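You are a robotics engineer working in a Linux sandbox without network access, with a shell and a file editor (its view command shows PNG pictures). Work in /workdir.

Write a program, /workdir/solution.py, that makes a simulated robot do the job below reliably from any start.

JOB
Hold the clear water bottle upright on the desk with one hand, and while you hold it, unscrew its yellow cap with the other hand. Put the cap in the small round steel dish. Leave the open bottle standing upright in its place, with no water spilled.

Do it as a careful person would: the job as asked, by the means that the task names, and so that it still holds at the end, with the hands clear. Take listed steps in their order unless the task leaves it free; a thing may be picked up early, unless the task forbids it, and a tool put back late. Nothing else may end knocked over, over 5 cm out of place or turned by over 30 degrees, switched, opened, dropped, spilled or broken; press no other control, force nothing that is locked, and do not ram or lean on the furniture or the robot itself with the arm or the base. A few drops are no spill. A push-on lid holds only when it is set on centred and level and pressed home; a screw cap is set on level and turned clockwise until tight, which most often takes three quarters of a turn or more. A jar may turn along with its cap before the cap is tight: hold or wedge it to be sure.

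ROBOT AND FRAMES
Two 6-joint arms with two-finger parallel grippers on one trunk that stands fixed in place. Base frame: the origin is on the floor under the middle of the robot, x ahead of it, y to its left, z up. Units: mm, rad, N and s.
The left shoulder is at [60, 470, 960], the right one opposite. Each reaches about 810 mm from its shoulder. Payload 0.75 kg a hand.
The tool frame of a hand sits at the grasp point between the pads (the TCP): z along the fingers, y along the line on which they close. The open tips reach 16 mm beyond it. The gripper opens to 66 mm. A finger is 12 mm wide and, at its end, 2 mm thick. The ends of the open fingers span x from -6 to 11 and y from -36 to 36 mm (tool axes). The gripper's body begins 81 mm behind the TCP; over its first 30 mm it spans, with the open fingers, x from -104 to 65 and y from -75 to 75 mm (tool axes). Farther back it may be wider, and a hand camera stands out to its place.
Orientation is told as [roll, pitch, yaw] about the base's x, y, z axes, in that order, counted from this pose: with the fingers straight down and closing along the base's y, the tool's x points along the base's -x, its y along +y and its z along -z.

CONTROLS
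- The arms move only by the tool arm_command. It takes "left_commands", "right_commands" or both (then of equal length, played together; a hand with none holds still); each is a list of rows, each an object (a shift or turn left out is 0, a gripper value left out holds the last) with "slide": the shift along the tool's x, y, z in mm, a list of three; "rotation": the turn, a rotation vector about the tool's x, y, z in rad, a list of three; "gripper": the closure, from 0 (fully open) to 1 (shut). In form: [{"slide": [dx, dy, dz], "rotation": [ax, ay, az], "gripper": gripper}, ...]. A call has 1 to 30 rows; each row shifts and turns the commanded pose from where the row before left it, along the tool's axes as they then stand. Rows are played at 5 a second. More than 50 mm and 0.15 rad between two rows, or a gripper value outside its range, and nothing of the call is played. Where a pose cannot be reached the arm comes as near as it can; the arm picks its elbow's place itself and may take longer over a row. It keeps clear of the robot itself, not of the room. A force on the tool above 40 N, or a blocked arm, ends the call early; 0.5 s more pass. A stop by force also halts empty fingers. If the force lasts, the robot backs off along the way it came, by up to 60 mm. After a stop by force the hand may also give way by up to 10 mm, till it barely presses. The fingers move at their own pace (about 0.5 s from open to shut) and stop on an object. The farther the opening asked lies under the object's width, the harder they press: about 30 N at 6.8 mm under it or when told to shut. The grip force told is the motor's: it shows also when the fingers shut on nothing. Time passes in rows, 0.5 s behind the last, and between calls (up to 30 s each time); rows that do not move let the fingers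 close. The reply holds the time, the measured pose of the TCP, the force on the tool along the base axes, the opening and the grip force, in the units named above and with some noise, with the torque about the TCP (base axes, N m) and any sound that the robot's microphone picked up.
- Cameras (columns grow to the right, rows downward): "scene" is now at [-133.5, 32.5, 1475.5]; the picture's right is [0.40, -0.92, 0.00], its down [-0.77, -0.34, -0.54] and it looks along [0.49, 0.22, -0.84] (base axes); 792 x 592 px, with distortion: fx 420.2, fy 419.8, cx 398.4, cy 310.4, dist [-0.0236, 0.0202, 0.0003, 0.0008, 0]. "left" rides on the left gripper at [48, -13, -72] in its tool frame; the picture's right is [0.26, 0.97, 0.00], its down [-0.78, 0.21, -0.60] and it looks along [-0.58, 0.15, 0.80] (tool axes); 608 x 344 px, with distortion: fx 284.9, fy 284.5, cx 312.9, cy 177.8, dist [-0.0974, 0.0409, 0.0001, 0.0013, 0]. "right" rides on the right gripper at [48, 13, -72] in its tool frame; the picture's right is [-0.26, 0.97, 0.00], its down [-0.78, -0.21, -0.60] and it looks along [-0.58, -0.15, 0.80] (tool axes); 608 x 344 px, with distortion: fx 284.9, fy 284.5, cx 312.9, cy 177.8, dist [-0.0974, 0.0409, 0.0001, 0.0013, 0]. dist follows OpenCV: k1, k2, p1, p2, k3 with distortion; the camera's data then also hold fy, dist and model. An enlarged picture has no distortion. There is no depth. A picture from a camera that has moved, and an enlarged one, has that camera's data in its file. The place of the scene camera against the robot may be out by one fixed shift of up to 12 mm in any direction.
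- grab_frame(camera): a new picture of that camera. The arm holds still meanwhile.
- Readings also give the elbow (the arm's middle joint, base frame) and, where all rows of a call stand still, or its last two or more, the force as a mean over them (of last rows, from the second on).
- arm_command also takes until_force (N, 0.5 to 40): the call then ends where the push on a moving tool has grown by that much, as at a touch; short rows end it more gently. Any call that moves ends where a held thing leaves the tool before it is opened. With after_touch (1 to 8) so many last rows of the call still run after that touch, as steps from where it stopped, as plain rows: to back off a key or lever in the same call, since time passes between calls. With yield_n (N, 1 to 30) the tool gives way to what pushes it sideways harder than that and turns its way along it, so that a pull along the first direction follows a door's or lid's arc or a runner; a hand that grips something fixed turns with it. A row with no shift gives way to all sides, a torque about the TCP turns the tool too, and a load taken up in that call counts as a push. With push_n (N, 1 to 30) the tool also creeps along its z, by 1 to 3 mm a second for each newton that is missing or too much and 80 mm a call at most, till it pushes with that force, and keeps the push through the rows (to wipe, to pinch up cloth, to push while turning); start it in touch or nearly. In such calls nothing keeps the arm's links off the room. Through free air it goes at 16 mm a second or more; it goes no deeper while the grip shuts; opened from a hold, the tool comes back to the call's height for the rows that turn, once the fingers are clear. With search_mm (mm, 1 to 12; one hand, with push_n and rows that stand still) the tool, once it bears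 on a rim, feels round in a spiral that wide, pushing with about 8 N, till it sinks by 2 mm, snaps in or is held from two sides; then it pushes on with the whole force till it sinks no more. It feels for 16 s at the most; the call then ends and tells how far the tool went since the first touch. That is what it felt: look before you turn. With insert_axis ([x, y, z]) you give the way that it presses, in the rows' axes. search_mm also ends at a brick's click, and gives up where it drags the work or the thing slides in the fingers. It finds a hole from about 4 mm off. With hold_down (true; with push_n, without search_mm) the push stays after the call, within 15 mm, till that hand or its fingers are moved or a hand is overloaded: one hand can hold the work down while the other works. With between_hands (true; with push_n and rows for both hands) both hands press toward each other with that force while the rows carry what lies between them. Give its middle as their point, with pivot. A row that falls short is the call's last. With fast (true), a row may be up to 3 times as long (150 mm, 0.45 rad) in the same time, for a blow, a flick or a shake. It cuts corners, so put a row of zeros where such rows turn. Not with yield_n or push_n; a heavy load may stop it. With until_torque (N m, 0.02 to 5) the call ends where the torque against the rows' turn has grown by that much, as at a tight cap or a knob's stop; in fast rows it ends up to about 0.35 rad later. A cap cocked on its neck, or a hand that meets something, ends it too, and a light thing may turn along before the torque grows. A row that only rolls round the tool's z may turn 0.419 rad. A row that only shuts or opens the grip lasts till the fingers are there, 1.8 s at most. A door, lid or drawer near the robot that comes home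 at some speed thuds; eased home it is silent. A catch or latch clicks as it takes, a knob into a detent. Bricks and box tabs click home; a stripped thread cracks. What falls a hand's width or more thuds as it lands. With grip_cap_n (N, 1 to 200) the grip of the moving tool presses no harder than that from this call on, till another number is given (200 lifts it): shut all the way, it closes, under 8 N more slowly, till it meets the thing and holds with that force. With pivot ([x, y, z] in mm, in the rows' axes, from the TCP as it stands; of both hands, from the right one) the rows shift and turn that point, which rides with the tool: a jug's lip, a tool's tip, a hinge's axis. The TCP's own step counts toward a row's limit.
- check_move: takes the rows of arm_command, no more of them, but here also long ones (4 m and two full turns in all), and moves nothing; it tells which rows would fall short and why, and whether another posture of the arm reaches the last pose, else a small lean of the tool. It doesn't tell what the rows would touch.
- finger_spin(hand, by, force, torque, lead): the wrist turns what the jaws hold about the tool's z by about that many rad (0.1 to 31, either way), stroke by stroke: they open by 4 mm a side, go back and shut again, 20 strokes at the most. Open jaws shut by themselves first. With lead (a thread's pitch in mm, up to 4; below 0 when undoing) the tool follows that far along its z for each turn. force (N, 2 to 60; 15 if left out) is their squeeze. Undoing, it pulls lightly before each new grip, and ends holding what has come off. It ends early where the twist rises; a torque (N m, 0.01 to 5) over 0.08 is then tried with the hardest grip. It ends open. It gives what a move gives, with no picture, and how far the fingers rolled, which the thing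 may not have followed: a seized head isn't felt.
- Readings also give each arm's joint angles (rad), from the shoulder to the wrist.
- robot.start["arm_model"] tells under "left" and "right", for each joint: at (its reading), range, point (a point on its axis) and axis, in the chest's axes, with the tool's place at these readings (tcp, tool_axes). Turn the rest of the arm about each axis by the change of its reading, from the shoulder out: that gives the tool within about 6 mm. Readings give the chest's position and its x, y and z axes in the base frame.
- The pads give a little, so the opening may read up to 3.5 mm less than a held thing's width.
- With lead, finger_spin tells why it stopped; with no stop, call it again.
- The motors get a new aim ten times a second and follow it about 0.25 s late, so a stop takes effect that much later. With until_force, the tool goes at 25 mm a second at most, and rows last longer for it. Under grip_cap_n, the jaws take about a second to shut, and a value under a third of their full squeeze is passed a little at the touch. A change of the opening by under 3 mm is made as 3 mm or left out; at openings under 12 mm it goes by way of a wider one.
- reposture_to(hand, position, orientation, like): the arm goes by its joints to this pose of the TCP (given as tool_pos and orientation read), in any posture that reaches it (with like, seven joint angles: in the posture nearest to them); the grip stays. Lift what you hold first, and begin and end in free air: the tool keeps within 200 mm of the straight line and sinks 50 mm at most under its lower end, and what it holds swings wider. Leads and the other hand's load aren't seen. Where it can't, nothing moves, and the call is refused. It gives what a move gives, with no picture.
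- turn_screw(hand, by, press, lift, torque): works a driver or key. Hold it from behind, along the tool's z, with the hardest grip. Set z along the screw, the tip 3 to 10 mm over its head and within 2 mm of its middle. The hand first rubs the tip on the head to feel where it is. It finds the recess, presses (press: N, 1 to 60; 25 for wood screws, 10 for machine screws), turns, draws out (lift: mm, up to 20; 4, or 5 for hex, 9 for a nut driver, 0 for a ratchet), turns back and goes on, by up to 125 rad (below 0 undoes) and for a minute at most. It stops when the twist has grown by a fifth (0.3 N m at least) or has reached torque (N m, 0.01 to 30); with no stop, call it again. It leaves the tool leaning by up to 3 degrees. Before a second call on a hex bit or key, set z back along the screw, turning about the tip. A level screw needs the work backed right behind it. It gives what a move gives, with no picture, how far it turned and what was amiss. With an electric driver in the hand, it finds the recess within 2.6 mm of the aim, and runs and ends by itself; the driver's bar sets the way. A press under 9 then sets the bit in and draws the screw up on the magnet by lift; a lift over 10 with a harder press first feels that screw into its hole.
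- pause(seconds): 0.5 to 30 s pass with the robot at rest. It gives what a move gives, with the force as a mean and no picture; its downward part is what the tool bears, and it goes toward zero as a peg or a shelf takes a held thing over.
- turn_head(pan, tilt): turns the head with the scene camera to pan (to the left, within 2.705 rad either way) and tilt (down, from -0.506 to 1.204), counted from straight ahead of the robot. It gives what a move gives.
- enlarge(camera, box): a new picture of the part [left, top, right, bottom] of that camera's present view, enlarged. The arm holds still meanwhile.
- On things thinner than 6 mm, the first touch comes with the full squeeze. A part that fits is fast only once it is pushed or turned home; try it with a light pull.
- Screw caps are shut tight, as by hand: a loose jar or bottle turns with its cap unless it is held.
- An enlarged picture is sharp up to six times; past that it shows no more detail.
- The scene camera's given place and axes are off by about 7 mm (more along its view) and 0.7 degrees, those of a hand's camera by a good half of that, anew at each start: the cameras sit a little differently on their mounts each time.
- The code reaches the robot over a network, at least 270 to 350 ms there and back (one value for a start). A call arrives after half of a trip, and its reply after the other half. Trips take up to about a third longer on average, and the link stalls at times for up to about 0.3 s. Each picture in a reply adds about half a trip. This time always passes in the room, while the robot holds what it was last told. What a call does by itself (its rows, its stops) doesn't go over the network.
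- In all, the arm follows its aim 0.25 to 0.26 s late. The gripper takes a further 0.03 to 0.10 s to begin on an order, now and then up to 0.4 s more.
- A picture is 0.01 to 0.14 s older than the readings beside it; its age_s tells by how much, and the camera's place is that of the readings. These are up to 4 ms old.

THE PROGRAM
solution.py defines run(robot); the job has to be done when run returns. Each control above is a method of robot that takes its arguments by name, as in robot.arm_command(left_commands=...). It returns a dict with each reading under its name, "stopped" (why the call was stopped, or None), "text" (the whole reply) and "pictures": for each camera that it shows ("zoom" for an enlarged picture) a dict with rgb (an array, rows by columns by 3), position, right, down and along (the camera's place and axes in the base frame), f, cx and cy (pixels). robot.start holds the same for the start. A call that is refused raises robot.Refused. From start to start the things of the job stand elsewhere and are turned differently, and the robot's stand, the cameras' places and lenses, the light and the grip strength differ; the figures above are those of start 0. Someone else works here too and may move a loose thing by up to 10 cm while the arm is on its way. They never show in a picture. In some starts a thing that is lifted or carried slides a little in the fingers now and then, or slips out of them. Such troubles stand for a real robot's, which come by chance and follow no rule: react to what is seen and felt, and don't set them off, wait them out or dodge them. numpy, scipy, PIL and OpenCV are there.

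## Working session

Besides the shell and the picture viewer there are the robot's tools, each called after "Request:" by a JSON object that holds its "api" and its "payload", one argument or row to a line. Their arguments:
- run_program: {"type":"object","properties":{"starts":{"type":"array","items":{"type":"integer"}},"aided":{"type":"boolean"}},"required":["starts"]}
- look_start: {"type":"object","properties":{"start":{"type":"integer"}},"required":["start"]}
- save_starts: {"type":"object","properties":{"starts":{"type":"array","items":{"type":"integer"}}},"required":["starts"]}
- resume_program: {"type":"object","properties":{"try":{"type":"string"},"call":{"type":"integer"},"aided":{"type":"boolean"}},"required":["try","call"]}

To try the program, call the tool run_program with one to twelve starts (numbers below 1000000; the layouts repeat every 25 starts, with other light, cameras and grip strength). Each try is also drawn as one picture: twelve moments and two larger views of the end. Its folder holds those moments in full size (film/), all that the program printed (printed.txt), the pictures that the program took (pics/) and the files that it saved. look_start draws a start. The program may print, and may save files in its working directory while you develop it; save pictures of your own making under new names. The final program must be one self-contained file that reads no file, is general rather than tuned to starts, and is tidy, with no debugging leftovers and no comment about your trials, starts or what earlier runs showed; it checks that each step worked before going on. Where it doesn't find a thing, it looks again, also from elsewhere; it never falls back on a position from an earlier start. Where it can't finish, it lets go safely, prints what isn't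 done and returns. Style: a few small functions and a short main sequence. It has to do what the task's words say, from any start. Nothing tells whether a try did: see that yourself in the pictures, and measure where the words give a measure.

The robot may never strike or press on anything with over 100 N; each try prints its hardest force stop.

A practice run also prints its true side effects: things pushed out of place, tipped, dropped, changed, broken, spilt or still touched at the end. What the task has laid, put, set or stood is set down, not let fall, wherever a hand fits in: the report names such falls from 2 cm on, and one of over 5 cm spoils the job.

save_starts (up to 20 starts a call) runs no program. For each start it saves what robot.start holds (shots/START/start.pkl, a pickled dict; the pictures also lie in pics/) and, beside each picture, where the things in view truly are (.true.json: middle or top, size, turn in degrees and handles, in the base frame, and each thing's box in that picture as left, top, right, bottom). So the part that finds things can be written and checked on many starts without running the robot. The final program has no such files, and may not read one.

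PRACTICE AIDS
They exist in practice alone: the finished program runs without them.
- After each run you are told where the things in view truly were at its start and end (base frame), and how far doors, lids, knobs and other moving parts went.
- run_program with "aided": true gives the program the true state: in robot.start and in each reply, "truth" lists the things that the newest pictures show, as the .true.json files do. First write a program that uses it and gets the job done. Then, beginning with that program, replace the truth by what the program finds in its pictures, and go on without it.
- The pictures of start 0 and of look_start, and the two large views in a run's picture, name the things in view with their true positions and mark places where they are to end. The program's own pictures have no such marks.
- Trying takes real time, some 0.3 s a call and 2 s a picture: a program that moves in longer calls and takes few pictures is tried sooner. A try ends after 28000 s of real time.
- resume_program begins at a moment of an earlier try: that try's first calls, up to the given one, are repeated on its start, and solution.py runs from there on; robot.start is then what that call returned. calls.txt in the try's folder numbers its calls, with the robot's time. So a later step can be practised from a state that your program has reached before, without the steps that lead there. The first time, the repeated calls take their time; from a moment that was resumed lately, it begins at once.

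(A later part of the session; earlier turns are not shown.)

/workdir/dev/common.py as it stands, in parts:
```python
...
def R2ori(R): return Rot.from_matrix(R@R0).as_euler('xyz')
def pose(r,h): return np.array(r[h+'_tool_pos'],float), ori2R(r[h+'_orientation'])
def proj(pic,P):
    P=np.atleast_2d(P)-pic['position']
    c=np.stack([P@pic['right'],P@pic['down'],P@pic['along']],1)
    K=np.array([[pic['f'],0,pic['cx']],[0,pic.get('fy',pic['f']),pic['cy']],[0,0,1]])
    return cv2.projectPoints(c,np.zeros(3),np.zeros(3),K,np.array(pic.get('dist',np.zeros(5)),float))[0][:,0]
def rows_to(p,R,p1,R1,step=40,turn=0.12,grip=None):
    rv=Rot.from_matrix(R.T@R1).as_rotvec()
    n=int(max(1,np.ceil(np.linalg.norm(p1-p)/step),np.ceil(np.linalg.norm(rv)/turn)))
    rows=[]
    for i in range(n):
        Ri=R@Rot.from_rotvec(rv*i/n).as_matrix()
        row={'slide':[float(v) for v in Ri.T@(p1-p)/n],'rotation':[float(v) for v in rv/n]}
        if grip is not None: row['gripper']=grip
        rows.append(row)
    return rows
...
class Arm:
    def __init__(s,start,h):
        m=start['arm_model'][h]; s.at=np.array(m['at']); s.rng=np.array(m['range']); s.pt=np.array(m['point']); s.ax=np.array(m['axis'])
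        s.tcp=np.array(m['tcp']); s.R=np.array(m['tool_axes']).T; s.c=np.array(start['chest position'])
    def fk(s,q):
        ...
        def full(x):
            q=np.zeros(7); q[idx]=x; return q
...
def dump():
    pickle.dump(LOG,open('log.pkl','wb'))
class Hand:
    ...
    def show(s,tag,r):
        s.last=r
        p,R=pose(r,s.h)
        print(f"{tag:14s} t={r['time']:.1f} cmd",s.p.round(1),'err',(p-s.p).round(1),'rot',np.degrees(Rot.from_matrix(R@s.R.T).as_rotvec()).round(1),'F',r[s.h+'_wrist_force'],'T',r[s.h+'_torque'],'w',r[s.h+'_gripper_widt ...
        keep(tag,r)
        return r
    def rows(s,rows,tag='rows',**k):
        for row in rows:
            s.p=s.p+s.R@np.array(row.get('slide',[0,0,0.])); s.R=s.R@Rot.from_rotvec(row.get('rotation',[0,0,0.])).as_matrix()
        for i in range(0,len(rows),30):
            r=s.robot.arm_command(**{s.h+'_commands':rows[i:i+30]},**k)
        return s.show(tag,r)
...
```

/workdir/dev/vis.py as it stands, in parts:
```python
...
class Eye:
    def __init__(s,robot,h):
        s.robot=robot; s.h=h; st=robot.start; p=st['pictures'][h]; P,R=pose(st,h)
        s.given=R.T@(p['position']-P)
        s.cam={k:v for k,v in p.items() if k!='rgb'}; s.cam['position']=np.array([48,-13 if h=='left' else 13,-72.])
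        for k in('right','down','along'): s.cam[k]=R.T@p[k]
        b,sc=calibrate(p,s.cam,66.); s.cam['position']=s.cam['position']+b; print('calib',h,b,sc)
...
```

```bash
mkdir -p /workdir/dev/old; cd /workdir; cp solution.py dev/old/exp009.py; cat > dev/main.py <<'E'
"""Hold the water bottle, unscrew its cap and put the cap in the steel dish.

Lengths are in mm and angles in rad, in the base frame unless said otherwise. The arms' readings are
less exact than the job needs, so each hand finds its target anew with its own camera.
"""
import warnings
from collections import namedtuple

import cv2
import numpy as np
from numpy.linalg import norm
from scipy.ndimage import map_coordinates
from scipy.optimize import least_squares
from scipy.spatial.transform import Rotation

UP = np.array([0., 0., 1.])
DESK, CAP_TOP, TRAVEL = 750., 966., 1060.  # heights
CAP_RADIUS, CAP_HEIGHT, THREAD_PITCH = 15.7, 13., 4.
# Outlines as (radius, height): the cap with the ring under it, from its top; the bare cap, from its middle.
CAP_ON_BOTTLE = np.array([(14.05, 0), (14.75, -.6), (15.3, -1.5), (15.65, -3), (15.75, -12.5), (15.5, -18.45)])
BARE_CAP = np.array([(14.9, 6.5), (15.7, 5), (15.7, -5), (14.9, -6.5)])
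DISH_CIRCLES = ((39.3, 18.), (26.6, 0.))  # rim and floor, from the middle of the floor
DISH_FLOOR = DESK + 2

UPPER_ARM, FOREARM, SHOULDER_LIMIT = 305.94, 300., 1.415
OPEN = 66.
PAD = np.array([2., 0., 11.])  # tool frame: the point between the pads by which a hand is steered
WRIST = np.array([0., 0., -200.])
# Tool frame: ends of the edges of one finger that the hand camera sees, with y from the finger's tip.
FINGER_EDGES = np.array([
    [(-2.02, -.14, 14), (-18.92, 4.62, -30)], [(-.72, 2.47, -8), (-11.31, 5.5, -35)],
    [(3.19, 2.48, -8), (7.07, 5.06, -30)], [(9.24, 3.6, 12), (16.07, 21.05, -25)],
    [(9.34, .24, 12), (15.75, 4.78, -25)], [(7.8, -.35, 16), (-.2, -.35, 16.07)]])
# Tool frame: balls (x, y, z, radius) that enclose the gripper.
GRIPPER = np.array([(3, 27, 8, 9), (3, -27, 8, 9), (-2, 36, -25, 22), (-2, -36, -25, 22), (-4, 42, -60, 30),
                    (-4, -42, -60, 30), (0, 50, -100, 40), (0, -50, -100, 40), (45, 0, -75, 28),
                    (-75, 0, -125, 38), (0, 0, -145, 42)], float)

Cap = namedtuple('Cap', 'place axis misfit')


class Failed(Exception):
    """The job can't be finished."""


# ---- Geometry

def unit(vector):
    return vector / norm(vector)


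def apart(a, b):
    """Level distance between two points."""
    return norm((a - b)[:2])


def turned(vector):
    return Rotation.from_rotvec(vector).as_matrix()


def frame(heading, tilt):
    """Tool axes with the fingers tilted from straight down toward the heading, and closing level."""
    return Rotation.from_euler('yz', [np.pi - tilt, heading]).as_matrix()


def circle(count):
    angles = np.linspace(0, 2 * np.pi, count, endpoint=False)
    return np.stack([np.cos(angles), np.sin(angles)], 1)


def grid(*axes):
    return np.stack(np.meshgrid(*axes), -1).reshape(-1, len(axes))


# ---- Pictures

def project(picture, points):
    rays = points - picture['position']
    depth = np.maximum(rays @ picture['along'], 1)
    x, y = rays @ picture['right'] / depth, rays @ picture['down'] / depth
    k1, k2, p1, p2, k3 = picture.get('dist', np.zeros(5))
    r2 = np.minimum(x * x + y * y, 3)
    gain = 1 + r2 * (k1 + r2 * (k2 + r2 * k3))
    x, y = x * gain + 2 * p1 * x * y + p2 * (r2 + 2 * x * x), y * gain + 2 * p2 * x * y + p1 * (r2 + 2 * y * y)
    return np.stack([picture['f'] * x + picture['cx'], picture.get('fy', picture['f']) * y + picture['cy']], -1)


def match_edges(picture, curves, shifts, step, blur):
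    """The shift that lays the curves best on edges in the picture, refined from the given ones, and its score."""
    grey = np.log(picture['rgb'].mean(2) + 10)
    for sigma in (blur, 1., .8):
        slopes = np.gradient(cv2.GaussianBlur(grey, (0, 0), sigma))
        pixels = project(picture, curves + shifts[:, None, None])
        du, dv = np.moveaxis(np.gradient(pixels, axis=2), -1, 0)
        gv, gu = (map_coordinates(slope, [pixels[..., 1], pixels[..., 0]], order=1) for slope in slopes)
        across = (gu * dv - gv * du) / (np.hypot(du, dv) + 1e-9) / (np.hypot(gu, gv) + .03)
        scores = np.abs(across.mean(2)).mean(1)
        best, step = shifts[scores.argmax()], step / 3
        shifts = best + step * grid(*[np.arange(-5, 6)] * 3)
    return best, scores.max()


def find_dish(picture, near=None):
    """Middle of the dish's floor, close to a given place or anywhere on the desk; None if it isn't seen."""
    curves = np.concatenate([np.c_[radius * circle(36), np.full(36, height)].reshape(6, 6, 3)
                             for radius, height in DISH_CIRCLES])
    if near is None:
        places = grid(np.arange(280, 680, 4.), np.arange(-420, 200, 4.), [DISH_FLOOR])
    else:
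        places = near + grid(np.arange(-45, 46, 3.), np.arange(-45, 46, 3.), np.arange(-24, 25, 6.))
    place, score = match_edges(picture, curves, places, 3., 1.5 if near is None else 2.5)
    if near is None:
        place = on_level(picture, place, DISH_FLOOR)
    return place if score > .45 else None


def on_level(picture, point, height):
    """Where the line of sight through a point meets a height."""
    ray = point - picture['position']
    return picture['position'] + ray * (height - picture['position'][2]) / ray[2]


def yellow_outlines(picture):
    """Convex outlines of the yellow patches, largest first."""
    rgb = cv2.GaussianBlur(picture['rgb'], (0, 0), .8)
    hue, saturation, _ = cv2.split(cv2.cvtColor(rgb, cv2.COLOR_RGB2HSV))
    yellowness = rgb[..., :2].min(2).astype(int) - rgb[..., 2]
    mask = ((hue >= 19) & (hue <= 36) & (saturation > 70) & (yellowness > 45)).astype(np.uint8)
    mask = cv2.morphologyEx(mask, cv2.MORPH_CLOSE, np.ones((5, 5), np.uint8))
    contours = cv2.findContours(mask, cv2.RETR_EXTERNAL, cv2.CHAIN_APPROX_SIMPLE)[0]
    hulls = sorted(map(cv2.convexHull, contours), key=cv2.contourArea, reverse=True)
    return [hull[:, 0].astype(float) for hull in hulls[:8] if cv2.contourArea(hull) > 25]


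def fit_cap(picture, outline, shape, axis, stiffness=1.5, top_only=False):
    """Pose in which a round shape has this outline; the stiffness holds its axis near the given one."""
    ways = circle(48)
    lens = np.array([[picture['f'], 0, picture['cx']], [0, picture['f'], picture['cy']], [0, 0, 1]])
    flat = cv2.undistortPoints(outline[:, None], lens, np.array(picture.get('dist', np.zeros(5))))[:, 0]
    rays = np.c_[flat, np.ones(len(flat))] @ np.array([picture['right'], picture['down'], picture['along']])
    rays /= norm(rays, axis=1, keepdims=True)
    gaps = norm(rays[:, None] - rays, axis=2)
    distance = 2.2 * CAP_RADIUS / gaps.max()
    guess = picture['position'] + distance * unit(rays.mean(0)) - axis * (shape[0, 1] + shape[-1, 1]) / 2
    sides = np.linalg.svd(axis[None])[2][1:]
    seen = (outline @ ways.T).max(0)
    footward = unit(project(picture, guess - axis) - project(picture, guess))
    used = (ways @ footward < .55) | (not top_only)

    def misfit(pose):
        tilted = unit(axis + pose[3:] @ sides)
        first = unit(np.cross(tilted, sides[0]))
        points = pose[:3] + shape[:, 1, None, None] * tilted + shape[:, 0, None, None] * (ways @ [first, np.cross(tilted, first)])
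        reach = (project(picture, points.reshape(-1, 3)) @ ways.T).max(0)
        return np.r_[(reach - seen)[used] * distance / picture['f'], pose[3:] * stiffness]

    fit = least_squares(misfit, np.r_[guess, 0, 0], x_scale=[1, 1, 1, .03, .03], loss='soft_l1', max_nfev=20)
    fit = least_squares(misfit, fit.x, x_scale=[1, 1, 1, .03, .03], loss='cauchy', f_scale=.1 + distance / 1500, max_nfev=20)
    return Cap(fit.x[:3], unit(axis + fit.x[3:] @ sides), np.percentile(np.abs(fit.fun[:-2]), 75))


def find_cap(picture, near, axis=UP, **how):
    """The cap on the bottle, close to a given place; None if it isn't seen."""
    caps = [fit_cap(picture, outline, CAP_ON_BOTTLE, axis, **how) for outline in yellow_outlines(picture)[:3]]
    caps = [cap for cap in caps if cap.misfit < 1 and apart(cap.place, near) < 140 and abs(cap.place[2] - near[2]) < 45]
    return min(caps, key=lambda cap: cap.misfit, default=None)


def spot_cap(picture, shape, axes, height):
    """A cap of this shape at about this height anywhere over the desk; None if none is seen."""
    found = []
    for outline in yellow_outlines(picture):
        cap = min((fit_cap(picture, outline, shape, axis, 15) for axis in axes), key=lambda cap: cap.misfit)
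        place = on_level(picture, cap.place, height)
        size_error = abs(np.log(abs((cap.place - picture['position'])[2] / (place - picture['position'])[2])))
        if cap.misfit < 2 and size_error < .25 and 240 < place[0] < 720 and abs(place[1]) < 650:
            found.append(Cap(place, cap.axis, cap.misfit + 5 * size_error))
    return min(found, key=lambda cap: cap.misfit, default=None)


def spot_bottle(picture):
    return spot_cap(picture, CAP_ON_BOTTLE, [UP], CAP_TOP)


LYING_AXES = [UP, *np.c_[circle(8)[:4], np.zeros(4)]]


def spot_loose_cap(picture):
    return spot_cap(picture, BARE_CAP, LYING_AXES, DESK + 9)


def find_loose_cap(picture, near):
    caps = [fit_cap(picture, outline, BARE_CAP, axis, 3) for outline in yellow_outlines(picture)[:3] for axis in LYING_AXES]
    caps = [cap for cap in caps if cap.misfit < 1 and apart(cap.place, near) < 60 and abs(cap.place[2] - near[2]) < 40]
    return min(caps, key=lambda cap: cap.misfit, default=None)


# ---- Arms

class Hand:
    """One arm, steered by the point between its pads.

    Waist, shoulder and elbow stop short of their command by a lag that depends on the way they last
    moved. The lags are measured after each move and allowed for in the next.
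    """

    def __init__(self, robot, name):
        self.robot, self.name, self.side = robot, name, 1 if name == 'left' else -1
        self.shoulder = np.add(robot.start['arm_model'][name]['point'][1], robot.start['chest position'])
        self.lag = np.array([[.004, .025, .006], [-.004, .004, -.012]])  # by joint, moving back and on
        self.sense = np.zeros(3, int)
        self.read(robot.start)
        self.aim, self.rot, self.droop = (self.tcp, self.axes), self.axes, np.zeros(3)
        self.camera_shift = self.calibrate(robot.start['pictures'][name])

    def read(self, reply):
        self.tcp = np.array(reply[self.name + '_tool_pos'])
        self.axes = Rotation.from_euler('xyz', reply[self.name + '_orientation']).as_matrix() * [-1, 1, -1]
        self.point = self.tcp + self.axes @ PAD
        self.angles = self.solve(self.tcp + self.axes @ WRIST)
        self.width = reply[self.name + '_gripper_width']
        self.joints = np.array(reply[self.name + '_joint angles'])

    def calibrate(self, picture):
        """How far the hand camera truly sits from its given place, from the fingers in its picture."""
        share = np.linspace(0, 1, 16)[:, None]
        edges = FINGER_EDGES[:, None, 0] * (1 - share) + FINGER_EDGES[:, None, 1] * share + [0, self.width / 2, 0]
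        curves = self.tcp + np.concatenate([edges, edges * [1, -1, 1]]) @ self.axes.T
        return -match_edges(picture, curves, grid(*[np.arange(-12., 13)] * 3), 1., 2.)[0] @ self.axes

    def look(self):
        picture = self.robot.grab_frame(camera=self.name)['pictures'][self.name]
        return {**picture, 'position': picture['position'] + self.axes @ self.camera_shift}

    def heading_to(self, point):
        return np.arctan2(*(point - self.shoulder)[1::-1])

    def solve(self, wrist):
        """Waist angle, upper arm's angle from upright and elbow's bend that bring the wrist to a place."""
        offset = wrist - self.shoulder
        span = min(norm(offset), UPPER_ARM + FOREARM - .01)
        at_shoulder = np.arccos((span ** 2 + UPPER_ARM ** 2 - FOREARM ** 2) / (2 * span * UPPER_ARM))
        at_wrist = np.arccos((span ** 2 + FOREARM ** 2 - UPPER_ARM ** 2) / (2 * span * FOREARM))
        return np.array([self.heading_to(wrist), np.arccos(unit(offset)[2]) - at_shoulder, at_shoulder + at_wrist])

    def links(self, angles):
        """Elbow, wrist and the forearm's axes."""
        upper, fore = Rotation.from_euler('yz', [(angles[1], angles[0]), (angles[1] + angles[2], angles[0])]).as_matrix()
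        elbow = self.shoulder + UPPER_ARM * upper[:, 2]
        return elbow, elbow + FOREARM * fore[:, 2], fore

    def reaches(self, point, rot, bend=.3):
        angles = self.solve(point + rot @ (WRIST - PAD))
        return angles[1] < SHOULDER_LIMIT - .01 and bend < angles[2] < 2.7

    def balls(self, point, rot):
        """Balls (x, y, z, radius) that enclose gripper and forearm in a pose."""
        elbow, wrist, _ = self.links(self.solve(point + rot @ (WRIST - PAD)))
        centres = np.r_[point + (GRIPPER[:, :3] - PAD) @ rot.T, np.linspace(wrist, elbow, 7)]
        return np.c_[centres, np.r_[GRIPPER[:, 3], np.full(7, 45.)]]

    def rows_to(self, tcp, axes):
        """Rows that take the commanded pose to this one."""
        start, start_axes = self.aim
        turn = Rotation.from_matrix(start_axes.T @ axes).as_rotvec()
        count = int(max(norm(tcp - start) / 48, norm(turn) / .145)) + 1
        self.aim = tcp, axes
        return [{'slide': ((tcp - start) / count @ start_axes @ turned(turn * i / count)).tolist(),
                 'rotation': (turn / count).tolist()} for i in range(count)]

    def send(self, rows, **options):
        """Play the rows; False if they were stopped."""
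        for i in range(0, len(rows), 30):
            reply = self.robot.arm_command(**{self.name + '_commands': rows[i:i + 30]}, **options)
            self.read(reply)
            if reply['stopped']:
                self.aim, self.rot, self.droop = (self.tcp, self.axes), self.axes, np.zeros(3)
                return False
        return True

    def learn(self, ordered):
        """Note the lags and the wrist's droop after a free move."""
        lag = np.clip(self.angles - ordered, [-.03, -.03, -.06], [.03, .1, .06])
        self.lag[self.sense, range(3)] = lag
        self.lag = np.array([np.maximum(self.lag[0], lag), np.minimum(self.lag[1], lag)])
        self.droop = (self.axes - self.rot) @ (PAD - WRIST)

    def move(self, point, rot=None, pace=25, free=True):
        """Go straight to a pose at so many mm a row; not free means in touch with something."""
        rot = self.rot if rot is None else rot
        turn = Rotation.from_matrix(rot @ self.rot.T).as_rotvec()
        count = int(max(norm(point - self.point), norm(turn) * 200) / pace) + 1
        rows, last = [], self.angles
        for share in np.arange(1, count + 1) / count:
            axes = turned(turn * share) @ self.rot
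            wanted = self.solve(self.point + (point - self.point) * share - self.droop + axes @ (WRIST - PAD))
            self.sense, last = np.where(abs(wanted - last) > 5e-4, wanted > last, self.sense), wanted
            ordered = np.clip(wanted - self.lag[self.sense, range(3)], [-3, -1.5, .1], [3, SHOULDER_LIMIT, 2.88])
            _, wrist, forearm = self.links(ordered)
            axes = forearm @ self.links(wanted)[2].T @ axes
            rows += self.rows_to(wrist - axes @ WRIST, axes)
        self.rot = rot
        done = self.send(rows + [{}], )
        if done and free:
            self.learn(ordered)
        return done

    def settle(self, point, rot=None, within=1.5, pace=15):
        """Go to a pose and correct until the reading agrees."""
        for _ in range(10):
            if not self.move(point, rot, pace):
                return False
            if norm(point - self.point) < within:
                return True
        return norm(point - self.point) < within + 2

    def swing(self, point, rot):
        """Go to a pose in free air by the joints."""
        tcp, before = point - rot @ PAD, self.angles
        with warnings.catch_warnings():
            warnings.simplefilter('ignore')
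            orientation = Rotation.from_matrix(rot * [-1, 1, -1]).as_euler('xyz')
        self.read(self.robot.reposture_to(hand=self.name, position=tcp.tolist(), orientation=orientation.tolist(),
                                          like=(self.joints * [1, 1, 1, 1, 0, 1, 0]).tolist()))
        ordered = self.solve(tcp + rot @ WRIST)
        self.aim, self.rot, self.sense = (tcp, rot), rot, (ordered > before).astype(int)
        self.learn(ordered)

    def grip(self, opening, force=200):
        self.send([{'gripper': 1 - opening / OPEN}, {}, {}], grip_cap_n=force)

    def rise(self, height=TRAVEL):
        if self.point[2] < height - 10:
            self.move(np.r_[self.point[:2], height])

    def park(self):
        self.rise(TRAVEL + 30)
        place = np.array([290, 400 * self.side, 1130.])
        self.swing(place, frame(self.heading_to(place), 0))

    def has_cap(self):
        return 9 < self.width < 34


def search(robot, hands, detect, what):
    """Look for a thing with the scene camera, then from above with these hands' cameras."""
    for pan, tilt in ((0, .85), (-.35, .95), (.35, .95)):
        robot.turn_head(pan=pan, tilt=tilt)
        found = detect(robot.grab_frame(camera='scene')['pictures']['scene'])
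        if found is not None:
            return found
    for hand in hands:
        for x, y in ((400, 260), (420, 80), (400, 420)):
            place = np.array([x, y * hand.side, TRAVEL + 20])
            hand.rise()
            hand.move(place, frame(hand.heading_to(place), 0))
            found = detect(hand.look())
            if found is not None:
                break
        if not hand.has_cap():
            hand.park()
        if found is not None:
            return found
    raise Failed(f"the {what} can't be found")


# ---- Holding the bottle

# Ways to hold the bottle, best first: height, the hand's tilt, and how far the pad point lies past its axis.
HOLDS = ((865, 1.45, 23), (880, 1.37, 20), (888, 1.37, 14), (912, 1.42, 11), (915, 1.42, 4))


def plan_hold(hand, top):
    """The best way to hold the bottle that the hand reaches, as (drop below the cap's top, tilt, depth)."""
    heading = hand.heading_to(top)
    for height, tilt, depth in HOLDS:
        rot = frame(heading, tilt)
        if hand.reaches(top - (CAP_TOP - height) * UP + depth * rot[:, 2], rot, .15):
            return CAP_TOP - height, tilt, depth
    return None


def close_in(hand, top):
    """Bring the open fingers around the cap from the side; its top as last seen, or None if it was lost."""
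    tilt, roll = 1.42, 0.
    far = min(190, apart(top, hand.shoulder) - 330)
    rot = frame(hand.heading_to(top), tilt)
    hand.swing(top - (far + 20) * rot[:, 2] * [1, 1, 0] + 110 * UP, rot)
    for step, depth in enumerate((-far, -100, -45, 0, None, None)):
        hold = plan_hold(hand, top)
        if hold is None:
            return None
        tilt, depth = hold[1], hold[2] if depth is None else depth
        rot = frame(hand.heading_to(top), tilt) @ turned(roll * UP)
        hand.settle(top - 10 * UP + depth * rot[:, 2] * [1, 1, 0], rot, within=1.5 if depth > 0 else 5)
        cap = find_cap(hand.look(), top, top_only=True)
        if cap is None or step > 0 and apart(cap.place, top) > 25:
            return None
        top = cap.place
        if depth >= 0:
            x, y, _ = cap.axis @ hand.axes
            roll = np.clip(roll + np.arctan(y / x), -.12, .12)
    return top


def let_go(hand, top):
    """Open, rise along the bottle to where it is thin, and back away."""
    hand.grip(OPEN)
    hand.settle(np.r_[hand.point[:2], top[2] - 15], within=8, pace=8)
    hand.move(hand.point - 90 * hand.rot[:, 2] + 20 * UP, pace=15)
    hand.park()


def hold_bottle(robot, left, right):
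    """Grip the bottle; gives the hand that holds, the other, and the cap's top."""
    for _ in range(4):
        top = search(robot, (left, right), spot_bottle, 'bottle').place
        to_left, to_right = apart(top, left.shoulder), apart(top, right.shoulder)
        holder, turner = (left, right) if to_right < max(to_left, 685) and to_left > 465 else (right, left)
        if plan_hold(holder, top) is None:
            raise Failed('the bottle is out of reach')
        top = close_in(holder, top)
        if top is None or plan_strokes(turner, top) is None:
            holder.park()
            continue
        drop, tilt, depth = plan_hold(holder, top)
        place = top - drop * UP + depth * holder.rot[:, 2] * [1, 1, 0]
        holder.settle(np.r_[place[:2], top[2] - 35], pace=8)
        holder.settle(place, within=4, pace=6)
        holder.grip(0, force=20)
        if holder.width > 40:
            return holder, turner, top
        let_go(holder, top)
    raise Failed("the bottle can't be gripped")


# ---- Unscrewing

def plan_strokes(hand, top):
    """The least tilt at which the hand can swing well about the cap, and how far to either side."""
    heading, best = hand.heading_to(top), None
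    for tilt in (0, .25, .35, .45, .55, .65, .75, .85, .95, 1.05):
        sweeps = np.arange(.25, .8, .05) if tilt else [1.45]
        sweeps = [s for s in sweeps if hand.reaches(top + 12 * UP, frame(heading + s, tilt), .35)]
        if sweeps and (best is None or sweeps[-1] > best[1]):
            best = tilt, sweeps[-1]
        if best and best[1] > .58:
            break
    return best


def straddle(hand, cap, heading, tilt, stiffness):
    """Set the open fingers around the cap, square to its axis; gives the cap as last seen."""
    sink = 10 - 6.6 * np.sin(tilt) - 5 * np.cos(tilt)
    for _ in range(4):
        rot = turned(np.cross(UP, cap.axis)) @ frame(heading, tilt)
        hand.settle(cap.place - sink * cap.axis, rot, within=1.2, pace=22)
        before, cap = cap, find_cap(hand.look(), cap.place, cap.axis, stiffness=stiffness, top_only=stiffness > 10)
        if cap is None:
            raise Failed("the cap isn't seen between the fingers")
        if norm(cap.place - sink * cap.axis - hand.point) < 1.8 and norm(cap.axis - before.axis) < .025:
            return cap
    if norm(cap.place - sink * cap.axis - hand.point) > 4:
        raise Failed("the fingers don't come to rest around the cap")
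    return cap


def yellow_length(hand, axis):
    """How long the cap and the ring under it look along their axis, in mm."""
    picture = hand.look()
    middle, lower = project(picture, hand.point - np.outer([5, 6], axis))
    near = [o for o in yellow_outlines(picture) if norm(o.mean(0) - middle) < 110 and np.ptp(o[:, 0]) > 25]
    if not near:
        raise Failed("the cap isn't seen between the fingers")
    return np.ptp(np.concatenate(near) @ unit(lower - middle)) / norm(lower - middle)


def comes_off(hand, axis):
    """Pull lightly, and see whether the cap leaves the ring behind."""
    start, length = hand.point, yellow_length(hand, axis)
    for pull in (9, 14, 19):
        hand.move(start + pull * UP, pace=5, free=False)
        if hand.point[2] - start[2] > 6:
            break
    if yellow_length(hand, axis) > length + 2.5:
        return True
    hand.move(start, pace=5, free=False)
    return False


def unscrew(hand, top):
    """Turn the cap stroke by stroke until it lifts off; gives its middle and axis in the tool frame."""
    tilt, sweep = plan_strokes(hand, top)
    heading = hand.heading_to(top)
    rot = frame(heading + sweep, tilt)
    hand.move(top - 80 * rot[:, 2] + 40 * UP, rot)
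    hand.move(top - 70 * rot[:, 2])
    cap = find_cap(hand.look(), top)
    if cap is None:
        raise Failed("the cap isn't seen from above")
    hand.grip(56)
    hand.settle(cap.place - 20 * rot[:, 2], within=4)
    cap = last = straddle(hand, cap._replace(axis=UP), heading + sweep, tilt, 1.5)
    end, end_rot = hand.point, hand.rot
    cap = first = straddle(hand, cap, heading - sweep, tilt, 1.5)
    for stroke in range(1, int(20 / (2 * sweep))):
        hand.grip(0)
        if not hand.has_cap():
            raise Failed("the cap can't be gripped")
        held = (cap.place - CAP_HEIGHT / 2 * cap.axis - hand.point) @ hand.axes, cap.axis @ hand.axes
        risen = min(stroke * sweep / np.pi, 1.2) * THREAD_PITCH
        hand.move(end + risen * UP, end_rot, pace=18, free=False)
        if 2 * sweep * stroke > 4.5 and comes_off(hand, last.axis):
            hand.move(hand.point + 25 * UP, pace=6)
            hand.move(hand.point + 30 * UP)
            return held, last.place
        hand.grip(56)
        cap = straddle(hand, cap, heading - sweep, tilt, 100)
    raise Failed("the cap doesn't come off")


# ---- Bringing the cap to the dish

def bottle_balls(top):
    return np.array([(*top[:2], z, 34 if z < 910 else 22) for z in np.arange(DESK + 10, CAP_TOP, 20)])


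def best_frame(hand, target, obstacles, wish):
    """Cost and tool axes of the best way down to a place on the desk: in reach, clear, and as wished."""
    options = []
    for turn, tilt in grid(np.linspace(-1.5, 1.5, 13), np.linspace(-.6, .6, 13)):
        rot = frame(hand.heading_to(target) + turn, tilt)
        forearm = hand.links(hand.solve(target + rot @ (WRIST - PAD)))[2]
        if hand.reaches(target, rot) and forearm[:, 0] @ rot[:, 2] > .25:
            balls = np.concatenate([hand.balls(target - back * rot[:, 2], rot) for back in (0, 60, 120)])
            room = (norm(balls[:, None, :3] - obstacles[:, :3], axis=2) - balls[:, None, 3] - obstacles[:, 3]).min()
            options.append(((max(45 - room, 0) / 15) ** 2 + .1 * abs(turn) + 2 * tilt ** 2 + wish(rot), rot))
    return min(options, key=lambda option: option[0], default=(np.inf, None))


def come_over(hand, place, rot):
    hand.rise(TRAVEL - 40)
    hand.move(np.r_[place[:2], hand.point[2]], rot)
    hand.settle(place, within=6, pace=22)


def set_down(hand, spot, held):
    """Lower the cap till it is just over a spot, let it go and rise."""
    middle, axis = (hand.axes @ vector for vector in held)
    clear = CAP_HEIGHT / 2 * abs(axis[2]) + CAP_RADIUS * norm(axis[:2]) + 3
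    place = spot + clear * UP - middle
    hand.settle(place + 15 * UP, within=3)
    hand.settle(place, within=2, pace=6)
    hand.grip(hand.width + 10)
    hand.move(hand.point + 25 * UP, pace=8)


def put_in_dish(robot, hand, held, dish, obstacles):
    """Set the cap in the dish, unless it is lost on the way; gives the dish's place."""
    for _ in range(4):
        _, rot = best_frame(hand, dish + 12 * UP, obstacles, lambda rot: norm((rot @ held[1])[:2]) ** 2)
        if rot is None:
            raise Failed('the dish is out of reach')
        come_over(hand, dish - 130 * rot[:, 2], rot)
        seen = find_dish(hand.look(), dish)
        if seen is not None:
            hand.settle(seen - 75 * rot[:, 2], within=4)
            seen = find_dish(hand.look(), seen)
        if not hand.has_cap():
            return dish
        if seen is not None:
            set_down(hand, seen, held)
            hand.move(seen - 120 * rot[:, 2])
            return dish
        hand.rise()
        dish = search(robot, [hand], find_dish, 'dish')
    raise Failed("the dish isn't seen from above")


def run(robot):
    left, right = Hand(robot, 'left'), Hand(robot, 'right')
    try:
        left.park()
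        right.park()
        dish = search(robot, [right], find_dish, 'dish')
        holder, turner, top = hold_bottle(robot, left, right)
        held, bottle = unscrew(turner, top)
        if turner is right:
            put_in_dish(robot, right, held, dish, np.r_[bottle_balls(bottle), left.balls(left.point, left.rot)])
            right.look()
            right.park()
        let_go(holder, top)
        robot.grab_frame(camera='scene')
    except Failed as reason:
        print(f'Not done: {reason}.')
E
cat > dev/wrap.py <<'E'


# ================= development logging (not part of the final program)
import pickle as _pk, functools as _ft, traceback as _tb, time as _time
np.set_printoptions(precision=1, suppress=True, linewidth=220)
_LOG = []
def _tr(r):
    out = []
    for t in r.get('truth', []):
        out.append(f"{t['name'][0]}{[round(v) for v in t['centre']]} y{t['yaw']:.0f} t{t['tilt']}")
    return ' '.join(out)
class _Proxy:
    def __init__(s, robot): s._r = robot; s.start = robot.start; s.Refused = robot.Refused; s.n = 0
    def __getattr__(s, name):
        def call(**k):
            r = getattr(s._r, name)(**k); s.n += 1; s.last = r
            _LOG.append((name, k, r))
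            extra = [l for l in r['text'].split('\n') if not l.startswith(('time', 'left_', 'right_', 'chest', 'head')) and 'joints allow' not in l] if name in ('arm_command', 'reposture_to') else ''
            if name in ('grab_frame', 'enlarge'): print(f'#{s.n} PIC {k["camera"]}', _tr(r))
            elif r['stopped'] or extra: print(f'#{s.n} !! {name} stopped={r["stopped"]}', extra)
            return r
        return call
def _fmt(v):
    if isinstance(v, Hand): return v.name
    if isinstance(v, Cap): return f'Cap({v.place}, ax{np.degrees(v.axis[:2])}, {v.misfit:.2f})'
    if isinstance(v, (tuple, list)): return '(' + ', '.join(map(_fmt, v)) + ')'
    if isinstance(v, np.ndarray) and v.shape == (3, 3): return f'rot(z={np.degrees(np.arctan2(-v[0,1],v[1,1])):.0f},t={np.degrees(np.arccos(-v[2,2])):.0f})'
    if isinstance(v, float): return f'{v:.2f}'
    return str(v)
def _trace(name):
    f = globals().get(name)
    if f is None: return
    @_ft.wraps(f)
    def g(*a, **k):
        t = _time.process_time(); r = f(*a, **k)
        _LOG.append(('fn:' + name, [x for x in a if isinstance(x, (dict, np.ndarray, float, int))] + [k], tuple(r) if isinstance(r, Cap) else r if isinstance(r, (np.ndarray, float)) else None))
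        print(f'   {name} -> {_fmt(r)}  [{_time.process_time() - t:.1f}s]'); return r
    globals()[name] = g
for _n in ('find_dish match_edges find_cap spot_cap find_loose_cap plan_strokes yellow_length comes_off best_frame hold_bottle unscrew '
           'put_in_dish pick_up pass_over close_in plan_pass').split(): _trace(_n)
def _trace_m(name):
    f = getattr(Hand, name)
    def g(s, *a, **k):
        r = f(s, *a, **k); L = s.robot.last
        if name == 'grip': print(f'#{s.robot.n} {s.name} grip {a} {k} -> w={s.width} F={L[s.name + "_gripper_force"]} at {s.point}')
        else: print(f'#{s.robot.n} t={L["time"]:.0f} {s.name[0]} {name} {a[0]} {_fmt(s.rot)} err {s.point - a[0]} lag {(s.lag.T * 1000).round().astype(int).tolist()} s{s.sense} F{L[s.name + "_wrist_force"]} Tz {L[s.name + "_torque"][2]} w{s.width}' + ('' if k.get('free', True) else ' CONTACT'))
        return r
    setattr(Hand, name, g)
for _n in ('move', 'swing', 'grip'): _trace_m(_n)
_run = run
def run(robot):
    print('start', _tr(robot.start)); _LOG.append(('start', {}, robot.start))
    try: _run(_Proxy(robot))
    except Exception: print(_tb.format_exc())
    _pk.dump(_LOG, open('log.pkl', 'wb'))
E
cat > dev/build.sh <<'E'
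#!/bin/bash
cd /workdir; cat dev/main.py dev/wrap.py > solution.py; python3 -m py_compile solution.py && echo built
E
chmod +x dev/build.sh; dev/build.sh
cat > /tmp/t1.py <<'E'
import sys,pickle,json,numpy as np,time
sys.path.insert(0,'dev')
import main as M
exec(open('dev/common.py').read()); exec(open('dev/vis.py').read())
class R: pass
me=M.match_edges; sc=[0]
def me2(*a):
    r=me(*a); sc[0]=r[1]; return r
M.match_edges=me2
for s in range(40):
    st=pickle.load(open(f'shots/{s}/start.pkl','rb')); r=R(); r.start=st
    T={t['name']:t for t in json.load(open(f'shots/{s}/pics/000_scene.true.json'))['things']}
    t=time.time(); line=f'{s:2d}'
    for h in ('left','right'):
        H=M.Hand(r,h); 
        import io,contextlib
        with contextlib.redirect_stdout(io.StringIO()): E=Eye(r,h)
        line+=f' {(H.camera_shift-(E.cam["position"]-E.given)).round(1)} {sc[0]:.2f}'
    t=time.time()
    p=st['pictures']['scene']; d=M.find_dish(p); t1=time.time()-t
    line+=f' dish {sc[0]:.2f} '+(str((d[:2]-T['steel screw dish']['centre'][:2]).round()) if d is not None and 'steel screw dish' in T else f'{d} {"steel screw dish" in T}')
    t=time.time(); c=M.spot_bottle(p)
    line+=' cap '+(f"{(c.place[:2]-T['lid']['centre'][:2]).round()} {c.misfit:.2f}" if c is not None and 'lid' in T else f"{c} {'box' in T.get('lid',{})}")
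    print(line,f'{t1:.1f} {time.time()-t:.1f}')
E
python3 /tmp/t1.py
```

```text
built
 0 [-0.1  0.   0.1] 0.70 [ 0.  -0.   0.1] 0.64 dish 0.86 [-17.   2.] cap [-11.  -0.] 0.52 0.2 0.1
 1 [-0.1  0.   0.1] 0.69 [-0.2  0.   0.4] 0.61 dish 0.81 [-24.   6.] cap [-21.   2.] 0.93 0.2 0.1
 2 [-0.  -0.   0.1] 0.69 [-0.2 -0.1  0.7] 0.64 dish 0.82 [ 507.97  -136.236  752.   ] False cap [-26.  -9.] 2.96 0.2 0.3
 3 [ 0.1 -0.1 -0.5] 0.71 [-0.   0.   0.2] 0.67 dish 0.87 [-11.   5.] cap [-10.   3.] 0.64 0.2 0.1
 4 [ 0.  -0.1 -0.2] 0.81 [ 0.1  0.1 -0.4] 0.66 dish 0.49 [-84.  14.] cap [-23.  16.] 0.80 0.2 0.1
 5 [-0.1  0.   0.4] 0.74 [-0.   0.  -0.2] 0.62 dish 0.80 [ 5. -7.] cap [ 1. -5.] 1.63 0.2 0.1
 6 [-0.  -0.1 -0.1] 0.65 [ 0.3  0.  -0.6] 0.61 dish 0.87 [-9. 15.] cap [-6. 14.] 0.49 0.2 0.1
 7 [ 0.1 -0.  -0.4] 0.73 [ 0.1  0.1 -0.2] 0.68 dish 0.86 [-11.  -4.] cap [-14.  -4.] 0.65 0.2 0.1
 8 [-0.2  0.1  1. ] 0.72 [-0.1  0.1  0.4] 0.63 dish 0.81 [ 2. -1.] cap [-3. -1.] 1.46 0.2 0.1
 9 [ 0.  -0.  -0.3] 0.62 [-0.1  0.1  0. ] 0.61 dish 0.84 [-11.  -9.] cap [-12. -14.] 0.88 0.2 0.1
10 [ 0.1  0.  -0.4] 0.70 [-0.1 -0.1  0.5] 0.67 dish 0.82 [5. 0.] cap [ 7. -1.] 1.11 0.2 0.0
11 [ 0.  -0.1 -0.2] 0.66 [-0.1  0.   0.3] 0.60 dish 0.83 [ 1. 10.] cap [ 2. 10.] 0.66 0.2 0.1
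12 [-0.1  0.   0.2] 0.70 [-0.  -0.   0.3] 0.66 dish 0.78 [-28.  -4.] cap [-28.  -6.] 1.92 0.2 0.1
13 [-0.1 -0.   0.2] 0.72 [-0.1  0.   0.4] 0.60 dish 0.83 [-13.  -5.] cap [-13.  -8.] 1.40 0.2 0.1
14 [-0.1 -0.   0.1] 0.70 [-0.1  0.   0.2] 0.63 dish 0.88 [ -8. -20.] cap [ -7. -20.] 0.98 0.2 0.0
15 [-0.1  0.1  0.1] 0.74 [-0.2 -0.1  0.7] 0.62 dish 0.84 [-2.  0.] cap [-3.  0.] 0.68 0.2 0.1
16 [-0.1 -0.   0.2] 0.66 [ 0.  -0.  -0.3] 0.59 dish 0.82 [-12.   0.] cap [-9. -1.] 0.65 0.2 0.1
17 [0.1 0.1 0. ] 0.71 [-0.4 -0.1  1.1] 0.65 dish 0.81 [ 4. -9.] cap [ 2. -7.] 0.85 0.2 0.0
18 [-0.1 -0.1  0. ] 0.65 [-0.1  0.   0.2] 0.61 dish 0.85 [-13.  12.] cap [-14.   8.] 1.04 0.2 0.0
19 [-0.1  0.   0.3] 0.71 [-0.2 -0.1  0.4] 0.64 dish 0.85 [-12.  10.] cap [-21.   4.] 1.93 0.2 0.1
20 [-0.2  0.   0.3] 0.72 [-0.1  0.   0.7] 0.62 dish 0.78 [-9. 13.] cap [-10.   7.] 1.49 0.2 0.1
21 [-0.  -0.1 -0.1] 0.71 [-0.  -0.1  0.2] 0.67 dish 0.85 [-12.   9.] cap [-16.   0.] 1.13 0.2 0.1
22 [-0.1 -0.   0.1] 0.70 [ 0.  0. -0.] 0.65 dish 0.80 [15. 20.] cap [15. 16.] 2.16 0.2 0.1
23 [-0.  -0.1 -0.1] 0.76 [ 0.1  0.1 -0.3] 0.63 dish 0.84 [-2. -5.] cap [-4. -5.] 2.26 0.2 0.1
24 [ 0.  -0.  -0.2] 0.69 [-0.  0.  0.] 0.61 dish 0.83 [-5.  5.] cap [-3.  4.] 0.61 0.2 0.1
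25 [-0.1  0.1  0.2] 0.72 [ 0.   0.1 -0.3] 0.68 dish 0.84 [-12.  10.] cap [-17.   1.] 2.23 0.2 0.1
26 [ 0.3  0.2 -0.4] 0.69 [-0.   0.   0.1] 0.62 dish 0.78 [1. 3.] cap [-3. -1.] 1.62 0.2 0.1
27 [ 0. -0. -0.] 0.72 [-0.  -0.   0.1] 0.66 dish 0.82 [ 524.44  -120.729  752.   ] False cap [-9.  8.] 1.33 0.2 0.1
28 [ 0.2 -0.  -0.3] 0.74 [-0.2  0.   0.7] 0.63 dish 0.86 [-1.  6.] cap [-3.  5.] 1.17 0.2 0.1
29 [-0.1 -0.1  0.1] 0.80 [-0.1 -0.   0.6] 0.65 dish 0.49 [ 423.167 -210.795  752.   ] False cap [-4. 11.] 0.61 0.2 0.1
30 [-0.1  0.   0.1] 0.67 [-0.1 -0.2  0.1] 0.64 dish 0.76 [13. -2.] cap [13.  1.] 1.15 0.2 0.1
31 [-0.1 -0.  -0. ] 0.66 [-0.  -0.   0.1] 0.61 dish 0.85 [-2. 10.] cap [-4. 11.] 0.69 0.2 0.1
32 [-0.1 -0.   0.3] 0.70 [-0.2  0.   0.4] 0.64 dish 0.80 [-12.   5.] cap [-11.  -1.] 0.81 0.2 0.0
33 [-0.1  0.  -0. ] 0.68 [-0.2  0.1  0.7] 0.61 dish 0.88 [-12.  -3.] cap [-12.  -4.] 0.64 0.2 0.1
34 [-0.1  0.   0.5] 0.69 [-0.1 -0.   0.4] 0.64 dish 0.82 [-5. 11.] cap [-9.  2.] 0.50 0.2 0.1
35 [-0.1 -0.1 -0.1] 0.71 [-0.  0.  0.] 0.64 dish 0.84 [10.  1.] cap [6. 3.] 0.40 0.2 0.1
36 [-0.  -0.1  0.1] 0.66 [-0.1 -0.1  0.2] 0.58 dish 0.83 [ 4. -3.] cap [ 2. -8.] 0.57 0.2 0.0
37 [-0.1  0.1  0. ] 0.71 [ 0.1  0.  -0. ] 0.63 dish 0.84 [-9. 17.] cap [-8. 13.] 0.68 0.2 0.1
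38 [ 0.1  0.  -0.5] 0.73 [-0. -0.  0.] 0.59 dish 0.81 [-25.   7.] cap [-22.  -1.] 1.75 0.2 0.1
39 [ 0.  -0.1 -0.2] 0.62 [-0.   0.   0.1] 0.63 dish 0.83 [-15.   8.] cap [-15.   5.] 1.05 0.2 0.1
```

```bash
cd /workdir; sed -i 's/    return place if score > .45 else None/    return place if score > (.62 if near is None else .42) else None/; s/done = self.send(rows + \[{}\], )/done = self.send(rows + [{}])/' dev/main.py; dev/build.sh
```

```text
built
```

Request:
{"api": "run_program", "payload": {
  "starts": [6],
  "aided": true
}}

```text
start 6: the program crashed; ended at 0 s after 0 calls; force stops 0; side effects: none; picture: runs/010_start6/film.png
truly, at the start (base frame, mm): water bottle middle [421.0, -90.0, 856.0], turned 168.0 degrees; lid middle [421.0, -90.0, 960.0], turned 168.0 degrees; steel screw dish middle [530.0, -180.0, 760.0], turned -90.0 degrees; new sealing strip length middle [650.0, -234.0, 753.0], turned to -0.0 degrees (shut 0.0, open 50.0); new sealing strip length middle [650.0, -276.0, 753.0], turned to -0.0 degrees (shut 0.0, open 50.0); new sealing strip length middle [650.0, -192.0, 753.0], turned to 0.0 degrees (shut 0.0, open 50.0); new sealing strip middle [650.0, -150.0, 754.0], turned -90.0 degrees
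truly, at the end (base frame, mm): water bottle middle [421.0, -90.0, 856.0], turned 168.0 degrees; lid middle [421.0, -90.0, 960.0], turned 168.0 degrees; steel screw dish middle [530.0, -180.0, 760.0], turned -90.0 degrees; new sealing strip length middle [650.0, -234.0, 753.0], turned to -0.0 degrees (shut 0.0, open 50.0); new sealing strip length middle [650.0, -276.0, 753.0], turned to -0.0 degrees (shut 0.0, open 50.0); new sealing strip length middle [650.0, -192.0, 753.0], turned to 0.0 degrees (shut 0.0, open 50.0); new sealing strip middle [650.0, -150.0, 754.0], turned -90.0 degrees
truly, parts that move: new sealing strip length turns from 0 (shut) to 50 (open) degrees: -0 at the start, -0 to -0 on the way, -0 at the end; new sealing strip length turns from 0 (shut) to 50 (open) degrees: -0 at the start, -0 to -0 on the way, -0 at the end; new sealing strip length turns from 0 (shut) to 50 (open) degrees: 0 at the start, 0 to 0 on the way, 0 at the end
Traceback (most recent call last):
  File "solution.py", line 647, in run
    print('start', _tr(robot.start)); _LOG.append(('start', {}, robot.start))
                   ~~~^^^^^^^^^^^^^
  File "solution.py", line 605, in _tr
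    out.append(f"{t['name'][0]}{[round(v) for v in t['centre']]} y{t['yaw']:.0f} t{t['tilt']}")
                                                                   ~^^^^^^^
KeyError: 'yaw'
```

```bash
cd /workdir; python3 - <<'E'
s=open('dev/wrap.py').read()
s=s.replace("""        out.append(f"{t['name'][0]}""","""        if 'strip' not in t['name']: out.append(f"{t['name'][0]}""").replace("t['yaw']:.0f","t.get('yaw',0):.0f").replace("t['tilt']}","t.get('tilt')}")
open('dev/wrap.py','w').write(s)
E
dev/build.sh
```

```text
built
```

Request:
{"api": "run_program", "payload": {
  "starts": [6],
  "aided": true
}}

```text
start 6: the program ran to its end; ended at 248 s after 162 calls; force stops 5, the hardest at 40 N; side effects: water bottle is still touched; water bottle/cap is still touched; picture: runs/011_start6/film.png
truly, at the start (base frame, mm): water bottle middle [421.0, -90.0, 856.0], turned 168.0 degrees; lid middle [421.0, -90.0, 960.0], turned 168.0 degrees; steel screw dish middle [530.0, -180.0, 760.0], turned -90.0 degrees; new sealing strip length middle [650.0, -234.0, 753.0], turned to -0.0 degrees (shut 0.0, open 50.0); new sealing strip length middle [650.0, -276.0, 753.0], turned to -0.0 degrees (shut 0.0, open 50.0); new sealing strip length middle [650.0, -192.0, 753.0], turned to 0.0 degrees (shut 0.0, open 50.0); new sealing strip middle [650.0, -150.0, 754.0], turned -90.0 degrees
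truly, at the end (base frame, mm): water bottle middle [423.0, -90.0, 857.0], turned 167.0 degrees; lid middle [483.0, -207.0, 949.0], turned 13.0 degrees; steel screw dish middle [530.0, -180.0, 760.0], turned -90.0 degrees; new sealing strip length middle [650.0, -108.0, 753.0], turned to 0.0 degrees (shut 0.0, open 50.0); new sealing strip length middle [650.0, -66.0, 753.0], turned to -0.0 degrees (shut 0.0, open 50.0); new sealing strip middle [650.0, -150.0, 754.0], turned -90.0 degrees; new sealing strip length middle [650.0, -24.0, 753.0], turned to -0.0 degrees (shut 0.0, open 50.0); new sealing strip length middle [650.0, -192.0, 753.0], turned to 0.0 degrees (shut 0.0, open 50.0); new sealing strip length middle [650.0, -234.0, 753.0], turned to -0.0 degrees (shut 0.0, open 50.0); new sealing strip length middle [650.0, -276.0, 753.0], turned to -0.0 degrees (shut 0.0, open 50.0); power lead connector middle [760.0, -170.0, 755.0], turned 0.0 degrees; new foam gasket middle [652.0, -480.0, 753.0], turned -90.0 degrees; sealer power cord middle [816.0, -359.0, 763.0]; sealer plug middle [860.0, -380.0, 806.0], turned -90.0 degrees
truly, parts that move: new sealing strip length turns from 0 (shut) to 50 (open) degrees: -0 at the start, -0 to -0 on the way, -0 at the end; new sealing strip length turns from 0 (shut) to 50 (open) degrees: -0 at the start, -0 to -0 on the way, -0 at the end; new sealing strip length turns from 0 (shut) to 50 (open) degrees: 0 at the start, 0 to 0 on the way, 0 at the end; new sealing strip length turns from 0 (shut) to 50 (open) degrees: -0 at the start, -0 to -0 on the way, -0 at the end; new sealing strip length turns from 0 (shut) to 50 (open) degrees: -0 at the start, -0 to -0 on the way, -0 at the end; new sealing strip length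 turns from 0 (shut) to 50 (open) degrees: 0 at the start, 0 to 0 on the way, 0 at the end
Tz 0.03 w30.7
#154 !! arm_command stopped=None ['stops so far: 4, the hardest at 40 N']
#154 t=236 r move [ 546.4 -163.6  879.4] rot(z=5,t=11) err [-34.9 -20.7 -52.8] lag [[0, -1], [-30, -30], [60, -43]] s[1 0 0] F[-25.6, -15.7, 0.5] Tz 0.03 w30.7
#155 !! arm_command stopped=None ['stops so far: 4, the hardest at 40 N']
#155 t=238 r move [ 546.4 -163.6  879.4] rot(z=5,t=11) err [-35.  -20.3 -54. ] lag [[0, -1], [-30, -30], [60, -43]] s[1 0 0] F[4.2, 1.0, 1.9] Tz 0.04 w30.7
#156 !! arm_command stopped=None ['stops so far: 4, the hardest at 40 N']
#156 t=240 r move [ 546.4 -163.6  879.4] rot(z=5,t=11) err [-36.7 -21.3 -61.7] lag [[0, 0], [-30, -30], [60, -43]] s[1 0 0] F[4.7, 1.6, -1.7] Tz 0.03 w30.7
#157 !! arm_command stopped=None ['stops so far: 4, the hardest at 40 N']
#157 t=242 r move [ 546.4 -163.6  879.4] rot(z=5,t=11) err [-35.  -20.7 -49.4] lag [[0, 0], [-30, -30], [60, -43]] s[1 0 0] F[-29.9, -17.3, 3.0] Tz 0.0 w30.7
#158 !! arm_command stopped=stopped in row 2 (right hand): the force on the tool passed its limit at 40 N (the readings are from after the stop); the commanded pose is now the measured one ['stops so far: 5, the hardest at 40 N', 'stopped in row 2 (right hand): the force on the tool passed its limit at 40 N (the readings are from after the stop); the commanded pose is now the measured one']
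#158 t=243 r move [ 546.4 -163.6  879.4] rot(z=5,t=17) err [-31.8 -18.6 -51.2] lag [[0, 0], [-30, -30], [60, -43]] s[1 0 0] F[24.9, 14.5, -3.2] Tz 0.02 w30.7
#159 PIC right w[423, -90, 857] y167 t2 l[512, -189, 829] y13 t26 s[530, -180, 760] y-90 t0 p[760, -170, 755] y0 t90 n[652, -480, 753] y-90 t0 s[816, -359, 763] y0 tNone s[860, -380, 806] y-90 t0
   match_edges -> ([ 533.7 -174.1  750.3], 0.35)  [0.2s]
   find_dish -> None  [0.2s]
#160 !! arm_command stopped=None ['right hand out of reach, approached as far as the arm can: row 8 (row 8: joint 5 at its end (1 is at the shoulder); short by 11.0 mm and 0.0 rad)', 'stops so far: 5, the hardest at 40 N']
#160 t=246 r move [ 514.6 -182.2 1060. ] rot(z=5,t=17) err [ -28.9  -17.3 -111.1] lag [[0, -2], [41, -30], [60, -43]] s[1 0 0] F[6.6, 5.1, -16.8] Tz -0.72 w30.7
#162 PIC scene w[423, -90, 857] y167 t2 l[483, -207, 949] y13 t28 s[530, -180, 760] y-90 t0 p[760, -170, 755] y0 t90 n[652, -480, 753] y-90 t0 s[816, -359, 763] y0 tNone s[860, -380, 806] y-90 t0
   match_edges -> ([ 520.  -165.7  752.7], 0.81)  [0.3s]
   find_dish -> [ 520.6 -165.8  752. ]  [0.3s]
Not done: the dish isn't seen from above.
```

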